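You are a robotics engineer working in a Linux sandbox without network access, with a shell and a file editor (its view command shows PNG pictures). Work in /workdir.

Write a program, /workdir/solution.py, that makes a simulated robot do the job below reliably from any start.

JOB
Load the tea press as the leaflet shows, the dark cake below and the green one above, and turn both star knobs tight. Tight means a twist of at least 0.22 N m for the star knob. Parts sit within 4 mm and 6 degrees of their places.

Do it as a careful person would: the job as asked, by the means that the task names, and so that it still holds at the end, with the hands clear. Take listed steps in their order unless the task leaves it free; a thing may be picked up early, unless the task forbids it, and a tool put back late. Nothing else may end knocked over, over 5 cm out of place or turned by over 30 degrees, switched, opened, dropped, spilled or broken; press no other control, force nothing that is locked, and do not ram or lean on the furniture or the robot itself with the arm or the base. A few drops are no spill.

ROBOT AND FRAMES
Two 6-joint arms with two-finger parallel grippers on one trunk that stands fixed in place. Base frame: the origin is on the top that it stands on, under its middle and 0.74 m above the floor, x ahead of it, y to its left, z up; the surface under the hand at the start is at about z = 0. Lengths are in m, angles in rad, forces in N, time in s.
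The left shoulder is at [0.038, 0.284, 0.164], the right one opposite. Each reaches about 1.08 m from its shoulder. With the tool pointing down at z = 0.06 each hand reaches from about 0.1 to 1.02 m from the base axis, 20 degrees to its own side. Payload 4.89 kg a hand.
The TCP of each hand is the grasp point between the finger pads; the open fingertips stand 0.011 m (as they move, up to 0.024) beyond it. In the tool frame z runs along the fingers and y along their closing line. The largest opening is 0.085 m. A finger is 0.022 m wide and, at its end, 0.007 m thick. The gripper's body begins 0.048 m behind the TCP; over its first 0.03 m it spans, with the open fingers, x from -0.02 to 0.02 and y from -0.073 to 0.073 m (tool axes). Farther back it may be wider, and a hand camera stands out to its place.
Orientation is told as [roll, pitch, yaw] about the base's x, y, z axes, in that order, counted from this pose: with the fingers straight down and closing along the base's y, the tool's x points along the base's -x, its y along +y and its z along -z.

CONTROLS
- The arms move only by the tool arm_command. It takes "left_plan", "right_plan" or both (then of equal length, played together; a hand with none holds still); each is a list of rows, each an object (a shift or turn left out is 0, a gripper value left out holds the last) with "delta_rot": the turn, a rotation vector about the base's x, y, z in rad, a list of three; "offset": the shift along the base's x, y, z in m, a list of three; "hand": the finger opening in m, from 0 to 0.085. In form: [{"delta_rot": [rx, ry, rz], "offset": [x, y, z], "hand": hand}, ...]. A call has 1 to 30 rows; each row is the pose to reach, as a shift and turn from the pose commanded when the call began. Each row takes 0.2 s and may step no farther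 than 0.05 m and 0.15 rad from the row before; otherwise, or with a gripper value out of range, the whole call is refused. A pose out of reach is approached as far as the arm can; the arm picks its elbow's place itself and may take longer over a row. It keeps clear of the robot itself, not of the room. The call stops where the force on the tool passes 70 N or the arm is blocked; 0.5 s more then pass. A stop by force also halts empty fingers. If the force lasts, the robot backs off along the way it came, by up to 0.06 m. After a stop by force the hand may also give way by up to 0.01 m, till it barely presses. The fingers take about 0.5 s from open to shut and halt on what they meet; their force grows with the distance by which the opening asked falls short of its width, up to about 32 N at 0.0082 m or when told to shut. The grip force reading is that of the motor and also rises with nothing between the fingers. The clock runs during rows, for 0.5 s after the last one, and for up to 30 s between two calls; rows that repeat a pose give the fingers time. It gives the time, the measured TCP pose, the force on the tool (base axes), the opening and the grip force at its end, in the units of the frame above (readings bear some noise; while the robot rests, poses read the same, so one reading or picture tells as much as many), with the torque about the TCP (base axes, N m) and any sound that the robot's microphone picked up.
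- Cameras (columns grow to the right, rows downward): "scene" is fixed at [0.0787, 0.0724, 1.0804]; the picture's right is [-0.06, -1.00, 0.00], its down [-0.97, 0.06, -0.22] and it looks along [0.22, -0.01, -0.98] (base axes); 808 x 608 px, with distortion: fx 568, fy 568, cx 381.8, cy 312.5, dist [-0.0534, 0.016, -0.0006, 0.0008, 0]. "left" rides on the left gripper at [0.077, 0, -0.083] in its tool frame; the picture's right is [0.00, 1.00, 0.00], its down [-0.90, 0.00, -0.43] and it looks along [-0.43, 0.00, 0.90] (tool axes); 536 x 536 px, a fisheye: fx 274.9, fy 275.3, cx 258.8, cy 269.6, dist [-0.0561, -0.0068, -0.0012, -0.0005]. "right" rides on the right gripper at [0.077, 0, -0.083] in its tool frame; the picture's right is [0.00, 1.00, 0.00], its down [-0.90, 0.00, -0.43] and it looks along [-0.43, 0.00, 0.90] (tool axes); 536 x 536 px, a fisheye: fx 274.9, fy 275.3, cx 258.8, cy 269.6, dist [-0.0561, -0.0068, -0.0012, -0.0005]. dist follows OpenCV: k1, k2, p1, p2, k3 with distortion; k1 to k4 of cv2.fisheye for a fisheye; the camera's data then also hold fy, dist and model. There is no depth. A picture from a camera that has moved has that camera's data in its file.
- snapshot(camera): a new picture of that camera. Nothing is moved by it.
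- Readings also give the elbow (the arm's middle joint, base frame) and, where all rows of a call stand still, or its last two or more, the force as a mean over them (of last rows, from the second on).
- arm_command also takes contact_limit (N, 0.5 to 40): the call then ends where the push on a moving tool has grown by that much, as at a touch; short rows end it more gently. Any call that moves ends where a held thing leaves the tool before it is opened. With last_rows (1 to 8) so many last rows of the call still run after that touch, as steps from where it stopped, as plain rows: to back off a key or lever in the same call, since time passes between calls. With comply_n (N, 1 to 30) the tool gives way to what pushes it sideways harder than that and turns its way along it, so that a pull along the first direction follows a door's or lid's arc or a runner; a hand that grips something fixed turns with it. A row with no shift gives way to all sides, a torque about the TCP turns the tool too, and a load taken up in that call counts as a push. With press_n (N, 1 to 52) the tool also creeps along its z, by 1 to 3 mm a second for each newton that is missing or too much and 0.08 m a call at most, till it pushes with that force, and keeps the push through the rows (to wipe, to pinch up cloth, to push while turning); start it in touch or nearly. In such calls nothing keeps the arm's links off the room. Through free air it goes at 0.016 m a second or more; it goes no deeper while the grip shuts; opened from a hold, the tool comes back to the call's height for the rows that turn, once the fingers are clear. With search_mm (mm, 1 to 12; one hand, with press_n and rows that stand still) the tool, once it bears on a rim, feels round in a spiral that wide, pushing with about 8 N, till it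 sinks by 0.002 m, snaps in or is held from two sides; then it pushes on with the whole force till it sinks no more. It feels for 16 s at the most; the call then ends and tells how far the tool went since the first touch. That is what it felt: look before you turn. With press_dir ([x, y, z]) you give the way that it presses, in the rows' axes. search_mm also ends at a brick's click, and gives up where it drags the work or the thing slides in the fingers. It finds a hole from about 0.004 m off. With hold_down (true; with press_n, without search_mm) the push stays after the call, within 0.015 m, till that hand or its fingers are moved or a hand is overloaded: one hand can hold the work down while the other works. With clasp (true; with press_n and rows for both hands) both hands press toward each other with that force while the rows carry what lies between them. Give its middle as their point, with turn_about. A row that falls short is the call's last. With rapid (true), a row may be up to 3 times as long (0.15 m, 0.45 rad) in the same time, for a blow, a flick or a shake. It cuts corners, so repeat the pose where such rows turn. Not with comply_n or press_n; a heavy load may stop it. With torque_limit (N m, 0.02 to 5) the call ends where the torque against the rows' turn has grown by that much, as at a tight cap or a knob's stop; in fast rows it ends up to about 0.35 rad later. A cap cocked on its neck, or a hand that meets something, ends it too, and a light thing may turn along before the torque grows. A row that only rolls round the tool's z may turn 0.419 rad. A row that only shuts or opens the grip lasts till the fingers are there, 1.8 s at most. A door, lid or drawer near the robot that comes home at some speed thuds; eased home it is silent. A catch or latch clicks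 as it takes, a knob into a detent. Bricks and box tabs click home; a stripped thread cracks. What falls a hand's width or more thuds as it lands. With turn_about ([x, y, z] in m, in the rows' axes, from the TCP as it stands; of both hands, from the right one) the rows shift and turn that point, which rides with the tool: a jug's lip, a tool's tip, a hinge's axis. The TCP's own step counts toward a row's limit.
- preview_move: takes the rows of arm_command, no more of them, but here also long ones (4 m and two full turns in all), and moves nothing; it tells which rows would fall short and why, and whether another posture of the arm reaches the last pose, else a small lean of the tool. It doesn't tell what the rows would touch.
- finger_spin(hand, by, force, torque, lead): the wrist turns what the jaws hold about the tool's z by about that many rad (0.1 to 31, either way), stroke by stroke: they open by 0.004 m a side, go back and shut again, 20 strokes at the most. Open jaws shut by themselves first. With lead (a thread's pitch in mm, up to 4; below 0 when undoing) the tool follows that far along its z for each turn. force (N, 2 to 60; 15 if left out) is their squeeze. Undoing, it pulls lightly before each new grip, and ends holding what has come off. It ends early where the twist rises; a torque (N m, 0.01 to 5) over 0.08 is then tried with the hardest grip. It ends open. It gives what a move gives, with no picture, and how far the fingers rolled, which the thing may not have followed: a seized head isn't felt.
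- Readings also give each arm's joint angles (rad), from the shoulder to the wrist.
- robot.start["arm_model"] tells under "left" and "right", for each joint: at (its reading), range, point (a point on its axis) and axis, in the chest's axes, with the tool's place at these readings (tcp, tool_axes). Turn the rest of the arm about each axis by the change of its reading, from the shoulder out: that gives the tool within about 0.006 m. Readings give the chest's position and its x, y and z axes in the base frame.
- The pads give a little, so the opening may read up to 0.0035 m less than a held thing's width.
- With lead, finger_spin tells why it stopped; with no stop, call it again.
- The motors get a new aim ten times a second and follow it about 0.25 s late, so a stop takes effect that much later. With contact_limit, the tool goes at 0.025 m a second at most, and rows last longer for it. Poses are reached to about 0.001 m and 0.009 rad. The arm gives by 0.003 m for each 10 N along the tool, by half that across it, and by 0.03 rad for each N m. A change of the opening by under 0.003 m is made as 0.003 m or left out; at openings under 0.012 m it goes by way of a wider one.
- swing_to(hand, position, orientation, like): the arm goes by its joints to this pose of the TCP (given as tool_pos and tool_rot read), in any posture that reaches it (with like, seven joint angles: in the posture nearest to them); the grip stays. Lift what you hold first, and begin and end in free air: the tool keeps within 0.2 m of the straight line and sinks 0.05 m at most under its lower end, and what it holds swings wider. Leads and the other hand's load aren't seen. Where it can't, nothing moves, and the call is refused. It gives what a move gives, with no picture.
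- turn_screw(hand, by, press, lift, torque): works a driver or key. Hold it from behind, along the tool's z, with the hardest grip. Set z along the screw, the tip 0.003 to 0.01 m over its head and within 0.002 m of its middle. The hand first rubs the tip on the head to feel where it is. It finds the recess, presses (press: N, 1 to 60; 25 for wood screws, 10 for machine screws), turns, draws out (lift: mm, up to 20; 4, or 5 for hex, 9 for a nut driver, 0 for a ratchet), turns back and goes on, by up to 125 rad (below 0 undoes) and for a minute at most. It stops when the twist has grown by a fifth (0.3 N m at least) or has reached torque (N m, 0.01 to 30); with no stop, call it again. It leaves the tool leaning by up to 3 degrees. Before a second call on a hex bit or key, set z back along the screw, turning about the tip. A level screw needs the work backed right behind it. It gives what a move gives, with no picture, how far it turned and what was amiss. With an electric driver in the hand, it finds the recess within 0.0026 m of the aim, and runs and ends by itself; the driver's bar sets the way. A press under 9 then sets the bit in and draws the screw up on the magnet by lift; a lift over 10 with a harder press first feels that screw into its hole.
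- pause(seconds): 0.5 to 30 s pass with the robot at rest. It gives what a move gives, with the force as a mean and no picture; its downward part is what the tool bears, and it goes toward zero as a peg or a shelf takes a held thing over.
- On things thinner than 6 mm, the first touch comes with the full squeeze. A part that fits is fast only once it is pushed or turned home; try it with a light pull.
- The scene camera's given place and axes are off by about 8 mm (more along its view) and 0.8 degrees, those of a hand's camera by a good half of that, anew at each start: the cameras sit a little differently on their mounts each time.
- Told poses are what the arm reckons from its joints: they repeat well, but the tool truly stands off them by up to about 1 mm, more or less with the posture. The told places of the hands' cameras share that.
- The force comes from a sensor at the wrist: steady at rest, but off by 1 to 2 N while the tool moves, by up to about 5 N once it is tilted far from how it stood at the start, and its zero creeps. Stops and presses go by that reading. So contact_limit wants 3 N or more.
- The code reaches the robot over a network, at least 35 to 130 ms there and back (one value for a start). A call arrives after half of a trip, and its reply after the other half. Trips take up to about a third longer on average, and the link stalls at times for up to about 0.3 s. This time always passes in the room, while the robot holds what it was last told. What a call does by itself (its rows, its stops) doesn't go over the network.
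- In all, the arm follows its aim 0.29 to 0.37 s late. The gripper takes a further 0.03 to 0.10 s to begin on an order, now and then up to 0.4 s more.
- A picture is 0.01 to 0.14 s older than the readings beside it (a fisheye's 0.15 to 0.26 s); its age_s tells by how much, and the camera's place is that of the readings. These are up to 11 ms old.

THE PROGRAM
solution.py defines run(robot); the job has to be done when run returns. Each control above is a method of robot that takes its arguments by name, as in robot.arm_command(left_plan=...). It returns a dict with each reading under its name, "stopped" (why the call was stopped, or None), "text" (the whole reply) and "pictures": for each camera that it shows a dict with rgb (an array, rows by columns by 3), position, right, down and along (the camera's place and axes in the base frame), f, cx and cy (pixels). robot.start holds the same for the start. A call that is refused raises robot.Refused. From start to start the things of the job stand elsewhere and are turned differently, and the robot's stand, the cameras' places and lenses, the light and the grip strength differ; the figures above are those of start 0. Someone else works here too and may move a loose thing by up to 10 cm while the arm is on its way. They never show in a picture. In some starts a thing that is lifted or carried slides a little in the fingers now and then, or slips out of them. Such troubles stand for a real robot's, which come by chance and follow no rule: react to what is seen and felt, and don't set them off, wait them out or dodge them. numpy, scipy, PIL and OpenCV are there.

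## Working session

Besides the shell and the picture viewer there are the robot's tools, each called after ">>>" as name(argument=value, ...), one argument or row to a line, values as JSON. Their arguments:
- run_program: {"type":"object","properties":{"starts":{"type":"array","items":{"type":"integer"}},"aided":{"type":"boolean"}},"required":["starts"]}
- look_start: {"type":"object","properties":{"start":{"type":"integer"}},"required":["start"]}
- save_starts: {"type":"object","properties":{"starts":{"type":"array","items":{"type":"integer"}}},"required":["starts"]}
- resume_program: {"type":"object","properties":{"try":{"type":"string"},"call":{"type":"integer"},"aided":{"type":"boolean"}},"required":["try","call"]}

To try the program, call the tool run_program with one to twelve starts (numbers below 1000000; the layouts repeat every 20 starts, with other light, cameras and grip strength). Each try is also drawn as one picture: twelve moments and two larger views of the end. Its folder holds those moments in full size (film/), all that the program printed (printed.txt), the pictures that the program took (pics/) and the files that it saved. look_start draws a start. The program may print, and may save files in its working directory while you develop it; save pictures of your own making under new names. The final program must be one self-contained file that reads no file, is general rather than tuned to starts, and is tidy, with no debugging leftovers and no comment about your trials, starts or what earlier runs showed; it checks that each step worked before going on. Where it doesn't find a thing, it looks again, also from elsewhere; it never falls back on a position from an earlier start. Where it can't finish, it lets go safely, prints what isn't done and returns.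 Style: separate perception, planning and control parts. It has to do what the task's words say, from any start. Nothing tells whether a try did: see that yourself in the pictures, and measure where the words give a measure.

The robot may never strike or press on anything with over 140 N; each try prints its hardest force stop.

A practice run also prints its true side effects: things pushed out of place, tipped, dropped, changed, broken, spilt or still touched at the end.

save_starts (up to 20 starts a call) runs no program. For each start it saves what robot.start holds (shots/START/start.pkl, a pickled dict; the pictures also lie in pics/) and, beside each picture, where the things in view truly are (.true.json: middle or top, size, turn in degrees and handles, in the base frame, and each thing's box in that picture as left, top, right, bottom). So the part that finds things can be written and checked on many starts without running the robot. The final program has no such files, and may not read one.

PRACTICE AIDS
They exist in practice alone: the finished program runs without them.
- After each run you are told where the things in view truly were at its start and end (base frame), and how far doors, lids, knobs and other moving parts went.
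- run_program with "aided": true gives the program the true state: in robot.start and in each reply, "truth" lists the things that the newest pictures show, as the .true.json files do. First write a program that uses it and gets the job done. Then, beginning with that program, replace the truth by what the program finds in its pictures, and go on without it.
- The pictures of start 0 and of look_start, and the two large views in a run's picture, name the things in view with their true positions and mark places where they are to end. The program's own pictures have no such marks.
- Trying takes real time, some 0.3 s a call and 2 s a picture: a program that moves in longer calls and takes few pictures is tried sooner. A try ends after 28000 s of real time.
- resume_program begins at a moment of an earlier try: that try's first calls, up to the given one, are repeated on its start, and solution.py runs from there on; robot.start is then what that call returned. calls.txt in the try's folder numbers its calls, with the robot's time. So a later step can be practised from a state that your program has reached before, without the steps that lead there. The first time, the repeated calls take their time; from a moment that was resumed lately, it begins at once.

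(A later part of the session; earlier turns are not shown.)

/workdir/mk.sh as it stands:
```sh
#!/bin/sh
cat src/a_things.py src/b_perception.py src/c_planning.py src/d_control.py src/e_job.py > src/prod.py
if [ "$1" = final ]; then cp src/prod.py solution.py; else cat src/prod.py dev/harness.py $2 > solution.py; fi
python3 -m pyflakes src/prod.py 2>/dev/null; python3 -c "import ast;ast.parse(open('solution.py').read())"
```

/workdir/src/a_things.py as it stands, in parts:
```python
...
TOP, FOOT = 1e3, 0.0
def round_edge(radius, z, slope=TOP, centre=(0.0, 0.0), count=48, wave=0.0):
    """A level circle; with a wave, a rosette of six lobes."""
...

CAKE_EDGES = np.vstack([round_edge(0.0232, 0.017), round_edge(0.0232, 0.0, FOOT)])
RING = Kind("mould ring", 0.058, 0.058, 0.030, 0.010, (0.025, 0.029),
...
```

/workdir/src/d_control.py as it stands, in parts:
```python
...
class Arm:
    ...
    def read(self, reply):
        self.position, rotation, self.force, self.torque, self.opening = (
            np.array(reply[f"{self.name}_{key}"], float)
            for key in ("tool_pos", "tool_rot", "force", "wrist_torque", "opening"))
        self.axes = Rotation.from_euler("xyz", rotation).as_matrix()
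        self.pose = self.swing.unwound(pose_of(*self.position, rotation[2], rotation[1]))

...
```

```bash
cd /workdir; cat src/d_control.py src/e_job.py; cat dev/harness.py
```

```text
# ---------------------------------------------------------------------------
# Control
# ---------------------------------------------------------------------------

class Arm:
    """One arm: its moves, its readings and its camera."""

    def __init__(self, robot, name):
        self.robot, self.name = robot, name
        self.swing = Swing(robot.start["arm_model"][name]["point"][0])
        self.read(robot.start)
        self.aim = self.position, self.axes
        self.held = None                # a Part, with its pose in the hand's frame
        self.press = None               # the pose of the press as this arm reckons it
        self.correction, self.table = np.zeros(6), None
        view = View(robot.start["pictures"][name]).inside(self.position, self.axes)
        self.mount = view.position, view.axes

    def read(self, reply):
        self.position, rotation, self.force, self.torque, self.opening = (
            np.array(reply[f"{self.name}_{key}"], float)
            for key in ("tool_pos", "tool_rot", "force", "wrist_torque", "opening"))
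        self.axes = Rotation.from_euler("xyz", rotation).as_matrix()
        self.pose = self.swing.unwound(pose_of(*self.position, rotation[2], rotation[1]))

    def look(self):
        picture = self.robot.snapshot(camera=self.name)["pictures"][self.name]
        return View(picture, self.correction, self.table)

    def in_hand(self, view):
        """A view of this arm's camera, told in the hand's frame."""
        axes = view.told[1] @ self.mount[1].T
        return view.inside(view.told[0] - axes @ self.mount[0], axes)

    def rows(self, poses):
        """Poses as shifts and turns from the one commanded; turns run on past half a circle."""
        rows, last = [], np.zeros(3)
        for pose in poses:
            turn = Rotation.from_matrix(axes_of(pose) @ self.aim[1].T).as_rotvec()
            other = turn * (1 - 2 * np.pi / max(np.linalg.norm(turn), 1e-9))
            last = min(turn, other, key=lambda option: np.linalg.norm(option - last))
            rows.append({"offset": (pose[:3] - self.aim[0]).tolist(), "delta_rot": last.tolist()})
        return rows

    def command(self, rows, **options):
        """Play rows; returns why they were stopped, or None."""
        reply = self.robot.arm_command(**{f"{self.name}_plan": rows}, **options)
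        self.read(reply)
        position = self.aim[0] + rows[-1].get("offset", 0)
        axes = Rotation.from_rotvec(rows[-1].get("delta_rot", np.zeros(3))).as_matrix() @ self.aim[1]
        astray = (np.linalg.norm(position - self.position) > 0.008
                  or Rotation.from_matrix(axes @ self.axes.T).magnitude() > 0.08)
        own_way = reply["stopped"] or astray or "press_n" in options
        self.aim = (self.position, self.axes) if own_way else (position, axes)
        return reply["stopped"] or ("fell short" if astray else None)

    def aimed(self):
        """The commanded pose."""
        _, pitch, yaw = Rotation.from_matrix(self.aim[1]).as_euler("xyz")
        return self.swing.unwound(pose_of(*self.aim[0], yaw, pitch))

    def follow(self, poses, shift=ROW_SHIFT, hand=None, hold=2, **options):
        """Go through poses in straight rows; returns why it was stopped, or None."""
        steps = [self.aimed()]
        for pose in poses:
            change = pose - steps[-1]
            count = int(np.ceil(max(np.linalg.norm(change[:3]) / shift, np.linalg.norm(change[3:]) / ROW_TURN) - 1e-3))
            steps += [steps[-1] + change * (k + 1) / count for k in range(count)]
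        steps = steps[1:] + steps[-1:] * max(hold, len(steps) == 1)
        for first in range(0, len(steps), 28):
            rows = self.rows(steps[first:first + 28])
            if hand is not None:
                rows[0]["hand"] = hand
            stopped = self.command(rows, **options)
            if stopped:
                return stopped
        return None

    def move(self, *poses, **options):
        stopped = self.follow(poses, **options)
        if stopped:
            raise Failure(f"the {self.name} arm did not arrive ({stopped})")

    def settle(self, pose, **options):
        """Move to a pose nearby and take out what the arm is still off it."""
        self.move(pose, **options)
        for _ in range(2):
            turn = Rotation.from_matrix(self.axes @ self.aim[1].T).magnitude()
            if np.linalg.norm(self.position - pose[:3]) < 0.0004 and turn < 0.006:
                break
            self.aim = self.position, self.axes
            self.move(pose)

    def rise(self, height, **options):
        pose = self.aimed()
        pose[Z] = max(pose[Z], height)
        self.move(pose, hold=0, **options)

    def lower(self, pose, lowest, limit=6.0):
        """Go straight down from pose till something is touched; returns whether it was."""
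        goal = pose.copy()
        goal[Z] = lowest
        return self.follow([goal], shift=0.004, hold=0, contact_limit=limit) is not None

    def grip(self, opening):
        self.command([{"hand": float(opening)}])

    def feels(self, kind):
        """Whether the jaws are as far apart as they are on a part of this kind."""
        return -0.004 < self.opening - kind.width < 0.003

    def can_follow(self, poses):
        """Whether the robot would reach all these poses without meeting itself."""
        rows = self.rows(poses)
        rows = rows[::-1][::1 + len(rows) // 30][::-1]
        return "fall short" not in self.robot.preview_move(**{f"{self.name}_plan": rows})["text"]

    def roll(self, angle, step=ROW_ROLL, lead=0.0, **options):
        """Turn about the upright through the TCP, sinking by lead for each clockwise turn."""
        count = int(np.ceil(abs(angle) / step))
        turns = angle * np.arange(1, count + 1) / count
        rows = [{"delta_rot": [0, 0, turn], "offset": [0, 0, lead * turn / (2 * np.pi)]} for turn in turns.tolist()]
        return self.command(rows, **options)

    def touch(self, place, height):
        """Feel with the shut fingertips for a top at about this height; returns its height."""
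        pose = self.swing.unwound(pose_of(*place, height + fingertip(0.0) + 0.008, self.press[YAW] - np.pi / 2))
        self.rise(OVER_PRESS)
        self.move(pose_of(*place, OVER_PRESS, pose[YAW]), hand=0.0, hold=0)
        self.move(pose, hold=1)
        if not self.lower(pose, pose[Z] - 0.016, limit=4.0):
            return None
        self.command([{}] * 4, press_n=5.0)
        return self.position[Z] - fingertip(0.0)


# ---------------------------------------------------------------------------
# The job
# ---------------------------------------------------------------------------

TRUSTED = 0.5
TIGHT = 0.35                # N m: the twist that each knob has to stand, with a margin on 0.22
ATTEMPTS = 8


class Job:
    """The steps of the job, each of which checks its own result."""

    def __init__(self, robot):
        self.robot = robot
        self.arms = [Arm(robot, "left"), Arm(robot, "right")]
        self.room = Room([arm.swing for arm in self.arms])
        self.arm = None
        self.offset = np.zeros(2)       # of the top of the stack from the press's axis
        self.knob_feet = {}             # the height of the knob on each rod

    # -- Getting about

    def balls(self, arm):
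        balls = hand_balls(max(arm.opening, 0.06))
        return balls if arm.held is None else np.vstack([balls, part_balls(arm.held)])

    def route(self, arm, goal, floor):
        if self.room.leaflet is None:
            floor = OVER_ALL
        return plan_route(self.room, arm.swing, arm.aimed(), goal, self.balls(arm), floor)

    def travel(self, goal, floor=0.12, **options):
        self.arm.move(*self.route(self.arm, goal, floor), **options)

    def park(self, arm):
        parked = arm.swing.parked()
        if gap(arm.pose, parked) > 0.05:
            arm.move(*self.route(arm, parked, OVER_ALL), hold=0)

    def use(self, arm):
        """Make this the working arm."""
        for other in self.arms:
            if other is not arm:
                self.park(other)
        self.arm = arm

    # -- Looking

    def look_from(self, x, y, z, yaw):
        """A view from this pose of the working hand, or None if it can't get there."""
        arm = self.arm
        pose = arm.swing.unwound(pose_of(x, y, z, yaw))
        clearance = self.room.clearance(arm.swing, pose[None], hand_balls(FULL_OPENING), self.room.solids())[0]
        route = self.route(arm, pose, min(z, OVER_PRESS))
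        if not (arm.swing.reaches(pose) and clearance > 0.01 and arm.can_follow(route)):
            return None
        arm.move(*route, hand=FULL_OPENING)
        return arm.look()

    def sweep(self, places):
        """Views from poses given for the left hand and mirrored for the right."""
        side = self.arm.swing.side
        views = [self.look_from(x, side * y, z, side * yaw) for x, y, z, yaw in places]
        return [view for view in views if view is not None]

    def survey(self):
        """Find the press, the leaflet and the parts, and calibrate both hands' cameras."""
        room = self.room
        pictures = self.robot.start["pictures"]
        wide = [View(pictures[arm.name]) for arm in self.arms]
        for arm in self.arms:
            self.use(arm)
            views = self.sweep([(0.42, 0.30, OVER_ALL, 0.0), (0.40, 0.03, OVER_ALL, 0.0), (0.2, 0.12, OVER_ALL, -1.57)])
            if room.press is None:
                room.press = find_press(views)
            if room.press is None:
                views += self.sweep([(0.28, y, OVER_ALL, 0.0) for y in (0.25, 0.0, -0.25)])
                room.press = find_press(views + [View(pictures["scene"])])
            if room.press is None:
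                raise Failure("the press was not found")
            wide += views
            room.leaflet = find_leaflet(wide)
            self.calibrate_camera()
            arm.table = np.median([view.table for view in views], 0)
            for view in views:
                view.correct(arm.correction)
                self.note(view)
        room.leaflet = find_leaflet(wide)

    def calibrate_camera(self):
        arm, room = self.arm, self.room
        x, y = room.press[:2]
        views = []
        for low, high, turn in ((0.19, 0.29, 0.0), (0.22, 0.33, 0.5)):
            places = [(x + 0.03, y, high, turn), (x, y, low, turn - 1.4), (x + 0.03, y - 0.06, low, turn),
                      (x + 0.03, y + 0.06, low, turn), (x, y, low, turn + 1.4)]
            views += [view for view in (self.look_from(*place) for place in places) if view is not None]
            if len(views) >= 4:
                arm.press, arm.correction, error = calibrate(views, room.press)
                if error < 0.5:
                    room.press = arm.press
                    return
        raise Failure(f"the {arm.name} camera could not be calibrated on the press")

    def note(self, view, area=WORK_AREA):
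        """Bring the list of loose parts up to date with a view of the working hand."""
        room, hand = self.room, self.arm.in_hand(view)
        balls = hand_balls(self.arm.opening)[:11]
        balls[:, :3] = (balls[:, :3] - hand.position) @ hand.axes @ view.axes.T + view.position

        def in_view(part):
            sight = part.pose[:3] - view.position
            rim = to_outer(part.pose, part.kind.edges[:, :3])
            return (np.hypot(*sight[:2]) < min(-0.9 * sight[2], 0.15) and view.shows(rim).all()
                    and not room.hides(view.position, part, balls + (0, 0, 0, 0.01)))

        seen = [part for part in find_parts(view, area)
                if part.trust > TRUSTED and not room.hides(view.position, part, balls)]
        room.note(seen, in_view)

    def search(self, kind, near=None):
        """Look for a part: first round a place where it has been, then over the whole table."""
        if near is not None:
            for turn in (0.0, 2.1, -2.1):
                yaw = self.arm.pose[YAW] + turn
                for height in (0.2, OVER_ALL):
                    view = self.look_from(*(near[:2] + 0.05 * heading(yaw)), height, yaw)
                    if view is not None:
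                        self.note(view)
                        break
                part = self.room.likeliest(kind)
                if part is not None and (gap(part.pose, near) < 0.15 or turn < 0):
                    return part
        places = [(0.2, 0.0, 0.24, -1.57), (0.17, -0.2, 0.24, -1.57), (0.36, 0.12, 0.24, 0.0), (0.42, 0.36, 0.24, 0.0),
                  (0.58, 0.45, OVER_ALL, 0.0), (0.58, 0.1, OVER_ALL, 0.0), (0.25, 0.15, 0.24, 2.5)]
        for arm in sorted(self.arms, key=lambda arm: arm is not self.arm):
            self.use(arm)
            for place in places:
                for view in self.sweep([place]):
                    self.note(view)
                part = self.room.likeliest(kind)
                if part is not None:
                    return part
        raise Failure(f"no {kind.name} was found")

    # -- Taking a part

    def reach_for(self, part):
        """Bring a hand over a part, ready to take it; returns the grasp."""
        ways = [(cost - 0.3 * (arm is self.arm), grasp, arm) for arm in self.arms
                for cost, grasp in plan_grasps(self.room, arm.swing, part, arm.pose)]
        for _, grasp, arm in sorted(ways, key=lambda way: way[0])[:40]:
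            self.use(arm)
            route = self.route(arm, grasp + pose_of(z=LOOK_RISE), 0.09)
            if arm.can_follow(route + [grasp]):
                arm.move(*route, hand=wide_of(part.kind))
                return grasp
        raise Failure(f"the {part.kind.name} is out of reach")

    def take(self, kind):
        """Find a part of this kind, grasp it and lift it."""
        room, lost_at = self.room, None
        for _ in range(ATTEMPTS):
            part = room.likeliest(kind) if lost_at is None else None
            part, lost_at = part or self.search(kind, lost_at), None
            grasp = self.reach_for(part)
            arm = self.arm
            view = arm.look()
            self.note(view, np.add.outer(part.pose[:2], (-0.2, 0.2)))
            room.parts = [other for other in room.parts if other is not part]
            seen = min((other for other in room.parts if other.kind is kind),
                       key=lambda other: gap(other.pose, part.pose), default=None)
            if seen is None or gap(seen.pose, part.pose) > 0.15:
                lost_at = part.pose
                continue
            turn = wrap(seen.pose[YAW] - part.pose[YAW], {BAR: np.pi, KNOB: np.pi / 6}[kind]) if kind.period else 0.0
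            grasp = grasp_pose(seen, grasp[YAW] + turn, grasp[PITCH])
            if (gap(seen.pose, part.pose) > 0.015 or not arm.swing.reaches(grasp)
                    or grasp_clearance(room, arm.swing, seen, grasp) < 0.001):
                continue
            if self.close_on(seen, grasp):
                if not grasp[PITCH]:
                    return
                self.set_aside()
        raise Failure(f"the {kind.name} could not be taken")

    def close_on(self, part, grasp):
        """Come down on a part, shut the jaws and lift it; returns whether the hand has it."""
        arm, kind = self.arm, part.kind
        above = grasp + pose_of(z=0.03)
        arm.settle(above)
        if not arm.lower(above, grasp[Z], limit=8.0):
            arm.grip(kind.width - 0.005 if kind in (DARK_CAKE, GREEN_CAKE) else 0.0)
            if arm.feels(kind):
                spin = part.pose[YAW] - arm.pose[YAW] if kind is KNOB else 0.0
                place = to_inner(arm.pose, part.pose[:3]) * (1, 0, 1)
                arm.held = Part(kind, pose_of(*place, pitch=-grasp[PITCH], spin=spin))
                arm.grasped = arm.held.pose, fit_held_part(arm.in_hand(arm.look()), kind, arm.held.pose)
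                self.room.parts.remove(part)
                arm.rise(grasp[Z] + LOOK_RISE)
                return True
        arm.grip(wide_of(kind))
        arm.rise(grasp[Z] + LOOK_RISE)
        return False

    def check_grip(self):
        """Look how the part sits in the jaws; returns whether it can still be set in place."""
        arm = self.arm
        kind = arm.held.kind
        if not arm.feels(kind):
            raise Failure(f"the {kind.name} slipped from the jaws")
        (taken, first), now = arm.grasped, fit_held_part(arm.in_hand(arm.look()), kind, arm.held.pose)
        return True

    def set_aside(self):
        """Set the held part down on a free spot of the table."""
        arm, room = self.arm, self.room
        held = arm.held
        place = np.r_[room.free_spot(arm.swing, arm.pose), 0.0]
        yaw = plan_setting(room, arm.swing, held, place, np.arange(0, 2 * np.pi, np.pi / 6), arm.pose)
        pose = arm.swing.unwound(hand_pose_for(held, place, yaw))
        self.travel(pose + pose_of(z=0.025), floor=0.08)
        arm.lower(arm.aimed(), pose[Z] - 0.006)
        arm.grip(wide_of(held.kind))
        arm.held = None
        room.parts.append(Part(held.kind, pose_of(*place, yaw + held.pose[SPIN])))
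        arm.rise(pose[Z] + LOOK_RISE)

    # -- Loading the press

    def bring(self, place, entry, yaws):
        """Carry the held part over a place; returns the hand's pose with its foot just above entry."""
        arm = self.arm
        yaw = plan_setting(self.room, arm.swing, arm.held, np.r_[place, entry - 0.01], yaws(), arm.pose)
        pose = arm.swing.unwound(hand_pose_for(arm.held, np.r_[place, entry + 0.02], yaw))
        self.travel(pose, floor=0.08)
        if not self.check_grip():
            raise Failure(f"the {arm.held.kind.name} slid too far in the jaws")
        pose = arm.swing.unwound(hand_pose_for(arm.held, np.r_[place, entry + 0.006], yaw))
        arm.settle(pose)
        return pose

    def load(self, layer):
        """Put the next part of the leaflet into the press."""
        kind, room = layer.kind, self.room
        self.take(kind)
        arm = self.arm
        place = arm.press[:2] + (0 if kind is BAR else self.offset / 2)
        step = np.pi if kind is BAR else np.pi / 12
        pose = self.bring(place, layer.entry, lambda: arm.press[YAW] + np.arange(0, 2 * np.pi - 0.01, step))
        home = pose[Z] - (layer.entry + 0.006 - layer.release)
        arm.lower(pose, home - 0.004)
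        self.report("lower", kind.name, arm.position[Z] - home, arm.force)
        arm.grip(kind.width + 0.012)
        arm.held = None
        room.stack_top = layer.seat + kind.height
        room.yoked = kind is BAR
        arm.rise(OVER_PRESS, hand=wide_of(kind))
        arm.move(arm.aimed())
        arm.look()

    # -- The knobs

    def knob_pose(self, side, turn):
        """The pose for gripping the knob on a rod, with the wrist turned this far from its middle."""
        arm = self.arm
        place = self.room.rod(side, arm.press)
        return pose_of(*place, self.knob_feet[side] + KNOB.tip + fingertip(KNOB.width), arm.swing.bearing(place) + turn)

    def start_knob(self, side):
        """Set a knob on a rod and turn it till the thread holds it."""
        self.take(KNOB)
        arm = self.arm
        place = self.room.rod(side, arm.press)
        pose = self.bring(place, ROD_TOP, lambda: [arm.swing.bearing(place) + WRIST_TURN - 0.05])
        arm.lower(pose, pose[Z] - 0.012, limit=4.0)
        self.report("knob touch", arm.position[Z] + arm.held.pose[Z], arm.force)
        stopped = arm.roll(-5.0, 0.3, press_n=4.0, torque_limit=0.3)
        height = arm.position[Z]
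        self.report("first", stopped, height + arm.held.pose[Z], arm.force)
        arm.command([{"offset": [0, 0, 0.003]}] * 3)
        self.report("pull", arm.position[Z] - height, arm.force)
        arm.command([{"offset": [0, 0, -0.003]}])
        self.knob_feet[side] = height + arm.held.pose[Z]
        arm.grip(KNOB.width + 0.012)
        arm.held = None

    def grip_knob(self, side, turn):
        arm = self.arm
        pose = self.knob_pose(side, turn)
        if gap(arm.pose, pose) > 0.01 or arm.opening < KNOB.width:
            arm.rise(OVER_PRESS)
            self.travel(pose_of(*pose[:2], OVER_PRESS, pose[YAW]), floor=OVER_PRESS, hand=KNOB.width + 0.012, hold=0)
        elif abs(pose[YAW] - arm.pose[YAW]) > ROW_TURN:
            arm.roll(pose[YAW] - arm.aimed()[YAW])
        arm.settle(pose)
        arm.grip(0.0)
        if not arm.feels(KNOB):
            raise Failure("a knob is not on its rod")

    def run_down(self, side, foot):
        """Turn a knob, stroke by stroke, till its foot is down at this height or it resists."""
        arm = self.arm
        while self.knob_feet[side] - foot > 0.00005:
            angle = min((self.knob_feet[side] - foot) * 2 * np.pi / THREAD_PITCH, 2 * WRIST_TURN - 0.2)
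            self.grip_knob(side, angle / 2)
            before, force = arm.pose[YAW], arm.force
            stopped = arm.roll(-angle, lead=THREAD_PITCH, torque_limit=0.2)
            self.knob_feet[side] -= (before - arm.pose[YAW]) * THREAD_PITCH / (2 * np.pi)
            self.report("stroke", side, angle, stopped, self.knob_feet[side], force, arm.force, arm.torque[Z])
            arm.grip(KNOB.width + 0.012)
            if stopped:
                return

    def nip(self, side, most):
        """Turn a knob in small steps by an angle at most; returns the angle and the twist reached."""
        arm = self.arm
        self.grip_knob(side, most / 2)
        turned, twist, log = 0.0, 0.0, []
        while turned < most and twist < TIGHT:
            step = 0.06 if twist < 0.12 else 0.03
            arm.roll(-step, lead=THREAD_PITCH)
            turned, twist = turned + step, arm.torque[Z]
            log.append(float(twist))
        self.report("nip", side, turned, log)
        self.knob_feet[side] -= turned * THREAD_PITCH / (2 * np.pi)
        arm.grip(KNOB.width + 0.012)
        return turned, twist

    def tighten(self):
        """Bring both knobs down level with each other, then tighten them in turns."""
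        arm, room = self.arm, self.room
        for side in (-1, 1):
            self.run_down(side, LAYERS[-1].seat + BAR.height + 0.002)
        seat = arm.touch(arm.press[:2], LAYERS[-1].seat + BAR.height)
        for side in (-1, 1):
            top = arm.touch(room.rod(side, arm.press), self.knob_feet[side] + KNOB.height)
            self.report("touch", seat, top - KNOB.height, self.knob_feet[side])
            self.knob_feet[side] = top - KNOB.height
        for side in (1, -1):
            self.run_down(side, seat)
        firm = 0
        for count in range(20):
            turned, twist = self.nip(1 if count % 2 else -1, 0.5)
            firm = firm + 1 if twist >= TIGHT and turned < 0.25 else 0
            if firm == 2:
                return
        raise Failure("the knobs did not come tight")

    def report(self, *words):
        pass

    def finish(self):
        self.arm.rise(OVER_ALL)


def run(robot):
    job = Job(robot)
    try:
        job.survey()
        for layer in LAYERS:
            job.load(layer)
        for side in (-1, 1):
            job.start_knob(side)
        job.tighten()
    except (Failure, robot.Refused) as trouble:
        print("Not done:", trouble)
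    job.finish()


# ===================== development harness =====================
import pickle, time, traceback
np.set_printoptions(precision=4, suppress=True, linewidth=250)
_LOG = open('log.txt', 'w'); _REC = []; _S = {'clock': 0, 'truth': None, 'n': 0, 'tag': ''}
def _log(*a):
    print(f"[{_S['n']} {_S['clock']:.0f}]", *[round(float(x), 4) if isinstance(x, (float, np.floating)) else x for x in a], file=_LOG, flush=True)
def _short(T): return [(t['name'], tuple(t['centre']), t['yaw'], t['tilt']) for t in T or []]
class _Spy:
    def __init__(s, r): s.r = r; s.start = r.start; s.Refused = r.Refused; s.known = {}
    def __getattr__(s, name):
        f = getattr(s.r, name)
        def call(**kw):
            _S['n'] += 1
            try: o = f(**kw)
            except s.r.Refused as e: _log('REFUSED', name, e); raise
            _S['clock'] = o.get('clock', _S['clock'])
            if o.get('truth'): _S['truth'] = o['truth']
            if name == 'preview_move':
                if 'fall short' in o['text']: _log('preview', o['text'][:160].replace('\n', ' '))
            elif o.get('stopped') and 'as much as was asked' not in o['stopped']: _log('STOP', o['stopped'][:200])
            for l in o['text'].split('\n'):
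                if any(w in l for w in ('sound', 'heard', 'thud', 'crack', 'click')): _log('SOUND', l[:200])
            if name == 'arm_command': _S['last'] = {k: v for k, v in o.items() if k not in ('pictures', 'text', 'truth')}
            _REC.append((_S['n'], name, _S['clock'], _short(o.get('truth')), {k: o.get(k) for k in ('left_tool_pos', 'right_tool_pos', 'left_opening', 'right_opening')}))
            return o
        return call
_PICS = []
_look = Arm.look
def _look2(self):
    v = _look(self)
    import inspect
    who = [f.function for f in inspect.stack()[1:5] if f.function not in ('wrapped', '<listcomp>', '<genexpr>')]
    pic = dict(v.lens); pic['rgb'] = cv2.imencode('.png', np.ascontiguousarray(pic['rgb']))[1]
    _PICS.append(dict(n=_S['n'], who=who, side=self.name, pic=pic, corr=self.correction, table=self.table, truth=_S['truth'], pose=self.pose, axes=self.axes, opening=self.opening,
                      held=None if self.held is None else (self.held.kind.name, self.held.pose), press=self.press, mount=self.mount, tag=_S['tag']))
    return v
Arm.look = _look2
Job.report = lambda self, *a: _log(*a, [(t['centre'], t['yaw'], t['tilt']) for t in _S['truth'] or [] if t['centre'][2] > 0.125 and t['name'] != 'leaflet'] if self.room.yoked else '')
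def _trace(cls, name, before=None, after=None):
    f = getattr(cls, name)
    def wrapped(self, *a, **k):
        if before: before(self, *a)
        r = f(self, *a, **k)
        if after: after(self, r, *a)
        return r
    setattr(cls, name, wrapped)
def _parts(job):
    out = []
    for p in job.room.parts:
        d = min([gap(t['centre'], p.pose) for t in _S['truth'] or [] if t['name'] == p.kind.name] + [9])
        out.append(f"{p.kind.name.split()[-1 if 'tea' not in p.kind.name else 0]}({p.pose[0]:.3f},{p.pose[1]:.3f}) t{p.trust:.2f} e{d*1e3:.0f}")
    return ' | '.join(out)
def _tag(job, t): _S['tag'] = t; _log('==', t)
_trace(Job, 'survey', after=lambda j, r: _log('survey', [a.press[[0, 1, 3]] for a in j.arms], 'leaflet', j.room.leaflet, '\n     ', _parts(j)))
_trace(Job, 'load', before=lambda j, l: _tag(j, l.kind.name))
_trace(Job, 'start_knob', before=lambda j, s: _tag(j, 'star knob'))
_trace(Job, 'search', before=lambda j, k, *a: _log('SEARCH', k.name, *a), after=lambda j, r, *a: _log('   ', _parts(j)))
_trace(Job, 'set_aside', before=lambda j, *a: _log('SET ASIDE'))
_trace(Job, 'reach_for', after=lambda j, r, p: _log('reach', j.arm.name, r[:5]))
_trace(Job, 'close_on', after=lambda j, r, p, g: _log('close', r, p.pose[:4], round(p.trust, 2), j.arm.opening))
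_run = run
def run(robot):
    _S['truth'] = robot.start.get('truth')
    t = time.time()
    try: _run(_Spy(robot))
    except Exception: _log(traceback.format_exc()); print(traceback.format_exc()[-400:])
    _log('end', time.time() - t)
    pickle.dump(dict(pics=_PICS, rec=_REC), open('out.pkl', 'wb'))
```

```bash
cd /workdir; python3 - <<'E'
import re
s=open('src/a_things.py').read()
s=s.replace("CAKE_EDGES = np.vstack([round_edge(0.0232, 0.017), round_edge(0.0232, 0.0, FOOT)])","CAKE_EDGES = np.vstack([round_edge(0.0232, 0.0155), round_edge(0.0232, 0.0015, FOOT)])")
open('src/a_things.py','w').write(s)
E
./mk.sh; cat dev/t4.py; ls runs
```

```text
import pickle,json,time,sys
exec(open('src/a_things.py').read()); exec(open('src/b_perception.py').read())
np.set_printoptions(precision=2,suppress=True,linewidth=200)
def tip(w): return 0.011+np.sqrt(0.0571**2-(0.0376-(0.085-w)/2)**2)-0.043
def draw(v,p,h=80,k=3):
    c=v.project(to_outer(p.pose,np.array([[0,0,p.kind.height/2]])))[0].astype(int).clip(h,535-h)
    im=cv2.resize(v.rgb[c[1]-h:c[1]+h,c[0]-h:c[0]+h,::-1]*1.3,None,fx=k,fy=k,interpolation=cv2.INTER_CUBIC).clip(0,255).astype(np.uint8)
    for u in v.project(to_outer(p.pose,visible_edges(v,p.kind.edges,p.pose)[:,:3])): cv2.circle(im,tuple(np.round((u-c+h+.5)*k-.5).astype(int).tolist()),1,(255,0,255),-1)
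    return im
if __name__=='__main__':
  ims=[]
  for run in ('008_start19','005_start11'):
    out=pickle.load(open(f'runs/{run}/out.pkl','rb'))
    V=[View(o['pictures'][c]) for t,c,o in out if t=='cal']; table=V[0].table
    press,corr,e=calibrate(V,find_press(V[:1])); print(press,corr*1e3,e)
    for n,(t,c,o) in enumerate(out[:26] if '005' in run else out):
        st,_,name=t.partition(' ')
        if st in('cal','stack'): continue
        kind=[k for k in KINDS if name in k.name][0]
        v=View(o['pictures'][c],corr,table); a=o['arm']; hp=np.array(a['right_tool_pos']); R=Rotation.from_euler('xyz',a['right_tool_rot']).as_matrix()
        t0=time.time()
        if st in('over','pre'):
            tr=min([u for u in o['truth'] if u['name']==kind.name],key=lambda u:gap(u['centre'],hp if st=='pre' else v.position))
            p=fit_part(v,kind,pose_of(tr['centre'][0]+0.005,tr['centre'][1]-0.004,0,np.radians(tr['yaw'])+0.03),0.012)
            q,sup=fit_outline(v,kind.edges,p.pose,pose_of(.003,.003,.004))
            print(t,(p.pose[:2]-tr['centre'][:2])*1e3,round(np.degrees(p.pose[3])-tr['yaw'],1),round(p.trust,2),'free z',q[2].round(4),round(time.time()-t0,2))
            yaw=p.pose[3]-a['right_tool_rot'][2]
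        else:
            v=v.inside(hp,R); gz=kind.tip+tip({KNOB:0.037,DARK_CAKE:.047,GREEN_CAKE:.047}.get(kind,kind.width))
            p=fit_held_part(v,kind,pose_of(z=-gz,spin=yaw if kind.period else 0))
            print('    ',t,(p.pose[:3]+[0,0,gz])*1e3,np.degrees(p.pose[4:]),round(p.trust,2),round(time.time()-t0,2))
        if st in('pre','carry') and '008' in run and (n<22 or n>34): ims.append(draw(v,p))
  ims=ims[:12] if len(ims)<16 else ims
  while len(ims)%4: ims.append(ims[0]*0)
  cv2.imwrite('dev/a.png',np.vstack([np.hstack(ims[i:i+4]) for i in range(0,len(ims),4)]))
002_start0
003_start0
004_start20
004_start21
004_start22
004_start23
004_start24
004_start25
004_start26
004_start27
004_start28
004_start29
005_start11
006_start11
007_start11
008_start19
009_start19
010_start19
011_start19
012_start19
013_start19
014_start19
015_start19
016_start19
017_start19
018_start19
```

>>> run_program(
  starts=[2,3,4],
  aided=true,
)

```text
start 2: the program ran to its end; ended at 879 s after 509 calls; force stops 0; side effects: none; picture: runs/019_start2/film.png
truly, at the start (base frame, m): mould ring middle [0.327, 0.232, 0.015], turned 33.0 degrees; dark tea cake middle [0.305, 0.374, 0.009], turned 40.0 degrees; plunger middle [0.343, 0.469, 0.012], turned -19.0 degrees; mould ring middle [0.475, 0.158, 0.015], turned -125.0 degrees; green tea cake middle [0.294, -0.161, 0.009], turned -54.0 degrees; plunger middle [0.402, -0.155, 0.012], turned 111.0 degrees; pressure cap middle [0.109, 0.236, 0.011], turned -6.0 degrees; yoke bar middle [0.113, 0.029, 0.009], turned -77.0 degrees; star knob middle [0.263, -0.376, 0.012], turned -105.0 degrees; star knob middle [0.474, 0.023, 0.012], turned -2.0 degrees; leaflet middle [0.654, 0.097, 0.133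], turned -86.0 degrees
truly, at the end (base frame, m): mould ring middle [0.366, 0.05, 0.072], turned -1.0 degrees; plunger middle [0.365, 0.05, 0.094], turned -9.0 degrees; mould ring middle [0.365, 0.051, 0.031], turned -160.0 degrees; plunger middle [0.365, 0.051, 0.053], turned 145.0 degrees; pressure cap middle [0.366, 0.05, 0.111], turned -2.0 degrees; yoke bar middle [0.365, 0.049, 0.131], turned -90.0 degrees; star knob middle [0.365, 0.115, 0.152], turned 135.0 degrees; star knob middle [0.365, -0.015, 0.152], turned -73.0 degrees; leaflet middle [0.654, 0.097, 0.133], turned -86.0 degrees

start 3: the program ran to its end; ended at 230 s after 142 calls; force stops 0; side effects: none; picture: runs/019_start3/film.png
truly, at the start (base frame, m): mould ring middle [0.256, 0.08, 0.015], turned -53.0 degrees; dark tea cake middle [0.041, -0.1, 0.009], turned -99.0 degrees; plunger middle [0.343, 0.194, 0.012], turned -140.0 degrees; mould ring middle [0.064, -0.193, 0.015], turned -87.0 degrees; green tea cake middle [0.152, -0.174, 0.009], turned -150.0 degrees; plunger middle [0.274, -0.124, 0.012], turned 150.0 degrees; pressure cap middle [0.176, 0.196, 0.011], turned 15.0 degrees; yoke bar middle [0.028, 0.149, 0.009], turned 59.0 degrees; star knob middle [0.333, -0.365, 0.012], turned -170.0 degrees; star knob middle [0.241, -0.336, 0.012], turned -125.0 degrees; leaflet middle [0.457, -0.092, 0.133], turned -95.0 degrees
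truly, at the end (base frame, m): mould ring middle [0.164, -0.001, 0.031], turned -104.0 degrees; plunger middle [0.343, 0.194, 0.012], turned -140.0 degrees; mould ring middle [0.106, -0.149, 0.015], turned -91.0 degrees; green tea cake middle [0.152, -0.174, 0.009], turned -150.0 degrees; plunger middle [0.165, 0.0, 0.053], turned -180.0 degrees; pressure cap middle [0.176, 0.196, 0.011], turned 15.0 degrees; yoke bar middle [0.028, 0.149, 0.009], turned 59.0 degrees; star knob middle [0.333, -0.365, 0.012], turned -170.0 degrees; star knob middle [0.241, -0.336, 0.012], turned -125.0 degrees; leaflet middle [0.457, -0.092, 0.133], turned -95.0 degrees
Not done: the left arm did not arrive (stopped in row 7 (left hand): the held thing left the tool; the commanded pose is now the measured one)

start 4: the program ran to its end; ended at 689 s after 403 calls; force stops 0; side effects: none; picture: runs/019_start4/film.png
truly, at the start (base frame, m): mould ring middle [0.193, 0.361, 0.015], turned -171.0 degrees; dark tea cake middle [0.035, 0.209, 0.009], turned -29.0 degrees; plunger middle [0.426, 0.233, 0.012], turned 127.0 degrees; mould ring middle [0.199, -0.076, 0.015], turned 136.0 degrees; green tea cake middle [0.374, -0.186, 0.009], turned -91.0 degrees; plunger middle [0.363, -0.113, 0.012], turned 79.0 degrees; pressure cap middle [0.292, 0.332, 0.011], turned 109.0 degrees; yoke bar middle [0.163, 0.093, 0.009], turned 65.0 degrees; star knob middle [0.379, -0.368, 0.012], turned -137.0 degrees; star knob middle [0.259, -0.285, 0.012], turned 38.0 degrees; leaflet middle [0.615, 0.125, 0.133], turned -100.0 degrees
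truly, at the end (base frame, m): mould ring middle [0.314, 0.05, 0.072], turned 134.0 degrees; plunger middle [0.314, 0.049, 0.053], turned 93.0 degrees; mould ring middle [0.315, 0.049, 0.031], turned 130.0 degrees; plunger middle [0.315, 0.05, 0.094], turned 79.0 degrees; pressure cap middle [0.314, 0.05, 0.111], turned 109.0 degrees; yoke bar middle [0.314, 0.049, 0.131], turned 90.0 degrees; star knob middle [0.315, 0.115, 0.152], turned 125.0 degrees; star knob middle [0.315, -0.015, 0.152], turned -73.0 degrees; leaflet middle [0.615, 0.125, 0.133], turned -100.0 degrees
```

```bash
cd /workdir; cut -c1-330 runs/019_start2/log.txt
```

```text
[53 83] survey [array([0.3651, 0.051 , 1.57  ]), array([0.3653, 0.0499, 1.569 ])] leaflet [0.56   0.09   0.     0.0669 0.     0.    ] 
      ring(0.474,0.155) t0.88 e3 | plunger(0.344,0.472) t0.91 e3 | knob(0.079,-0.342) t0.60 e187 | knob(0.210,-0.590) t0.57 e221 | ring(0.326,0.226) t0.81 e6 | ring(0.564,0.011) t0.71 e172 | plunger(0.403,-0.155) t0.98 e1 | knob(0.475,0.022) t0.90 e1 | knob(0.264,-0.376) t0.89 e1 | cap(0.111,0.238) t0.87 e3 | green(0.297,-0.159)
[53 83] == mould ring
[59 111] reach left [ 0.4736  0.155   0.0298 -0.1838  0.    ]
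[67 121] close True [0.4757 0.159  0.     0.    ] 0.76 0.0581
[73 130] lower mould ring 0.0004 [-0.5 -1.2 -1.2] 
[77 134] == dark tea cake
[84 166] reach right [0.3074 0.3753 0.0321 1.229  0.    ]
[92 175] close True [0.3053 0.3739 0.     0.    ] 0.54 0.0464
[98 185] lower dark tea cake -0.0003 [ 0.  -0.6  0.4] 
[102 189] == plunger
[104 192] reach right [ 0.4026 -0.1549  0.0288  0.2584  0.    ]
[110 199] close True [ 0.4022 -0.1547  0.      0.    ] 0.84 0.0576
[116 209] lower plunger 0.0002 [0.3 0.1 1.2] 
[120 212] == mould ring
[126 234] reach left [ 0.327   0.2313  0.0298 -0.1868  0.    ]
[134 244] close True [0.3276 0.2326 0.     0.    ] 0.67 0.0581
[140 254] lower mould ring -0.0002 [-0.3 -0.2 -1.2] 
[144 257] == green tea cake
[149 277] reach right [ 0.2944 -0.161   0.0321  0.4396  0.    ]
[157 286] close True [ 0.2944 -0.1611  0.      0.    ] 0.77 0.046
[163 296] lower green tea cake -0.0012 [0.  0.1 0.7] 
[167 299] == plunger
[172 319] reach left [0.3433 0.4692 0.0288 0.6006 0.    ]
[180 328] close True [0.3426 0.4697 0.     0.    ] 0.92 0.0572
[186 339] lower plunger -0.0003 [-0.6 -0.1  1.4] 
[190 343] == pressure cap
[196 372] reach right [0.1106 0.2379 0.0268 1.229  0.    ]
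[204 382] close True [0.1097 0.2363 0.     0.    ] 0.95 0.0572
[210 392] lower pressure cap -0.0002 [ 0.   0.2 -2.5] 
[214 395] == yoke bar
[216 398] reach right [0.1109 0.0391 0.0291 1.7839 0.55  ]
[224 407] close True [0.1134 0.0295 0.     1.7976] 0.81 0.0341
[224 407] SET ASIDE
[230 418] reach right [0.16   0.06   0.0278 1.5708 0.    ]
[238 427] close True [0.1594 0.0604 0.     1.5676] 0.77 0.0341
[244 437] lower yoke bar -0.0005 [-0.5  0.   0.8] 
[248 440] == star knob
[250 444] reach right [0.4746 0.0229 0.0341 2.336  0.    ]
[258 454] close True [0.4742 0.0235 0.     0.4368] 0.78 0.04
[264 463] knob touch 0.1496 [-0.8 -0.2  0.3] [([0.365, 0.049, 0.131], -90.0, 0), ([0.366, -0.015, 0.161], 64.0, 4)]
[265 467] first None 0.1485 [-3.2 -0.6  2.9] [([0.365, 0.049, 0.131], -90.0, 0), ([0.365, -0.015, 0.16], 137.0, 0)]
[266 468] pull 0.0001 [-2.7  0.8 -4.6] [([0.365, 0.049, 0.131], -90.0, 0), ([0.365, -0.015, 0.16], 137.0, 0)]
[268 471] == star knob
[275 504] reach left [ 0.2636 -0.3762  0.0341 -1.0051  0.    ]
[283 513] close True [ 0.264  -0.3754  0.     -0.2542] 0.97 0.0396
[290 526] knob touch 0.1491 [-0.3  0.2  0.8] [([0.365, 0.049, 0.131], -90.0, 0), ([0.365, 0.115, 0.161], 89.0, 0), ([0.365, -0.015, 0.16], 137.0, 0)]
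[291 531] first None 0.1477 [-4.  -0.6  1.1] [([0.365, 0.049, 0.131], -90.0, 0), ([0.365, 0.115, 0.159], 163.0, 0), ([0.365, -0.015, 0.16], 137.0, 0)]
[292 532] pull 0.0 [ 0.2 -1.2 -5.7] [([0.365, 0.049, 0.131], -90.0, 0), ([0.365, 0.115, 0.159], 162.0, 0), ([0.365, -0.015, 0.16], 137.0, 0)]
[302 553] stroke -1 5.5 None 0.1472 [-0.9 -3.3  2.1] [-2.8 -1.3  3.9] 0.03 [([0.365, 0.049, 0.131], -90.0, 0), ([0.365, 0.115, 0.159], 162.0, 0), ([0.365, -0.015, 0.159], -178.0, 0)]
[309 568] stroke -1 5.5 None 0.1459 [-0.3 -3.5  0.2] [-3.1 -2.7  0.9] 0.02 [([0.365, 0.049, 0.131], -90.0, 0), ([0.365, 0.115, 0.159], 162.0, 0), ([0.365, -0.015, 0.157], -133.0, 0)]
[316 582] stroke -1 5.5 None 0.1446 [ 0.2 -0.3  0.8] [ 0.6 -3.5  0.1] 0.04 [([0.365, 0.049, 0.131], -90.0, 0), ([0.365, 0.115, 0.159], 162.0, 0), ([0.365, -0.015, 0.156], -88.0, 0)]
[323 596] stroke -1 5.5 None 0.1432 [-3.5  0.5  1.2] [-2.8 -3.4  1. ] 0.02 [([0.365, 0.049, 0.131], -90.0, 0), ([0.365, 0.115, 0.159], 162.0, 0), ([0.365, -0.015, 0.155], -43.0, 0)]
[330 610] stroke -1 5.2302 None 0.142 [-0.1 -0.1  3.3] [-0.7 -2.9  2.1] 0.04 [([0.365, 0.049, 0.131], -90.0, 0), ([0.365, 0.115, 0.159], 162.0, 0), ([0.365, -0.015, 0.154], 17.0, 0)]
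[338 630] stroke 1 5.5 None 0.1464 [-2.5  0.6  1.3] [-4.  -2.6  0.6] 0.04 [([0.365, 0.049, 0.131], -90.0, 0), ([0.365, 0.115, 0.158], -152.0, 0), ([0.365, -0.015, 0.154], 17.0, 0)]
[345 645] stroke 1 5.5 None 0.1451 [-5.  -3.4  1.6] [-4.7 -2.9  0.8] 0.05 [([0.365, 0.049, 0.131], -90.0, 0), ([0.365, 0.115, 0.157], -108.0, 0), ([0.365, -0.015, 0.154], 17.0, 0)]
[350 656] stroke 1 5.5 None 0.1438 [-0.5 -3.4  0.1] [ 0.5 -3.6  0.1] 0.03 [([0.365, 0.049, 0.131], -90.0, 0), ([0.365, 0.115, 0.155], -62.0, 0), ([0.365, -0.015, 0.154], 17.0, 0)]
[355 668] stroke 1 5.5 None 0.1424 [-3.2 -2.8  0.7] [-4.  -2.8  0.9] 0.04 [([0.365, 0.049, 0.131], -90.0, 0), ([0.365, 0.115, 0.154], -18.0, 0), ([0.365, -0.015, 0.154], 17.0, 0)]
[360 676] stroke 1 1.8764 None 0.142 [ 3.4 -5.3  0.5] [-0.7 -8.1 -0.2] 0.06 [([0.365, 0.049, 0.131], -90.0, 0), ([0.365, 0.115, 0.154], -125.0, 0), ([0.365, -0.015, 0.154], 17.0, 0)]
[371 692] touch 0.1389 0.1404 0.142 [([0.365, 0.049, 0.131], -90.0, 0), ([0.365, 0.115, 0.154], -125.0, 0), ([0.365, -0.015, 0.154], 17.0, 0)]
[376 699] touch 0.1389 0.1405 0.142 [([0.365, 0.049, 0.131], -90.0, 0), ([0.365, 0.115, 0.154], -125.0, 0), ([0.365, -0.015, 0.154], 17.0, 0)]
[383 714] stroke 1 5.5 None 0.1392 [-3.3  1.1  0.8] [-3.3 -1.7  0.8] 0.02 [([0.365, 0.049, 0.131], -90.0, 0), ([0.365, 0.115, 0.152], -80.0, 0), ([0.365, -0.015, 0.154], 17.0, 0)]
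[390 725] stroke 1 1.1999 None 0.1389 [0.  0.8 1. ] [-0.6 -4.   0. ] 0.02 [([0.365, 0.049, 0.131], -90.0, 0), ([0.365, 0.115, 0.152], -149.0, 0), ([0.365, -0.015, 0.154], 17.0, 0)]
[398 742] stroke -1 5.5 None 0.1391 [ 0.5 -0.1  0.6] [ 0.7 -2.7  3.3] 0.05 [([0.365, 0.049, 0.131], -90.0, 0), ([0.365, 0.115, 0.152], -149.0, 0), ([0.365, -0.015, 0.152], 61.0, 0)]
[405 753] stroke -1 0.78 None 0.1389 [-0.3 -3.  -0.1] [ 1.  -3.4 -0.3] 0.03 [([0.365, 0.049, 0.131], -90.0, 0), ([0.365, 0.115, 0.152], -149.0, 0), ([0.365, -0.015, 0.152], 16.0, 0)]
[418 767] nip -1 0.54 [0.03, 0.02, 0.03, 0.02, 0.03, 0.03, 0.03, 0.04, 0.03] [([0.365, 0.049, 0.131], -90.0, 0), ([0.365, 0.115, 0.152], -149.0, 0), ([0.365, -0.015, 0.152], -14.0, 0)]
[432 783] nip 1 0.54 [0.03, 0.05, 0.04, 0.07, 0.05, 0.03, 0.04, 0.06, 0.03] [([0.365, 0.049, 0.131], -90.0, 0), ([0.365, 0.115, 0.152], -180.0, 0), ([0.365, -0.015, 0.152], -14.0, 0)]
[448 801] nip -1 0.54 [0.03, 0.04, 0.04, 0.05, 0.05, 0.05, 0.04, 0.01, 0.06] [([0.365, 0.049, 0.131], -90.0, 0), ([0.365, 0.115, 0.152], -180.0, 0), ([0.365, -0.015, 0.152], -44.0, 0)]
[464 820] nip 1 0.51 [0.06, 0.07, 0.08, 0.09, 0.02, -0.06, 0.11, 0.12, 0.15] [([0.365, 0.049, 0.131], -90.0, 0), ([0.365, 0.115, 0.152], 152.0, 0), ([0.365, -0.015, 0.152], -44.0, 0)]
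[480 838] nip -1 0.51 [0.11, 0.01, 0.12, 0.1, -0.11, -0.08, 0.07, -0.07, 0.08] [([0.365, 0.049, 0.131], -90.0, 0), ([0.365, 0.115, 0.152], 152.0, 0), ([0.365, -0.015, 0.152], -71.0, 0)]
[493 855] nip 1 0.27 [0.2, 0.22, 0.03, 0.27, 0.07, 0.37] [([0.365, 0.049, 0.131], -90.0, 0), ([0.365, 0.115, 0.152], 138.0, 0), ([0.365, -0.015, 0.152], -71.0, 0)]
[499 863] nip -1 0.06 [0.46] [([0.365, 0.049, 0.131], -90.0, 0), ([0.365, 0.115, 0.152], 138.0, 0), ([0.365, -0.015, 0.152], -73.0, 0)]
[507 875] nip 1 0.06 [0.43] [([0.365, 0.049, 0.131], -90.0, 0), ([0.365, 0.115, 0.152], 135.0, 0), ([0.365, -0.015, 0.152], -73.0, 0)]
[509 879] end 2092.9861
```

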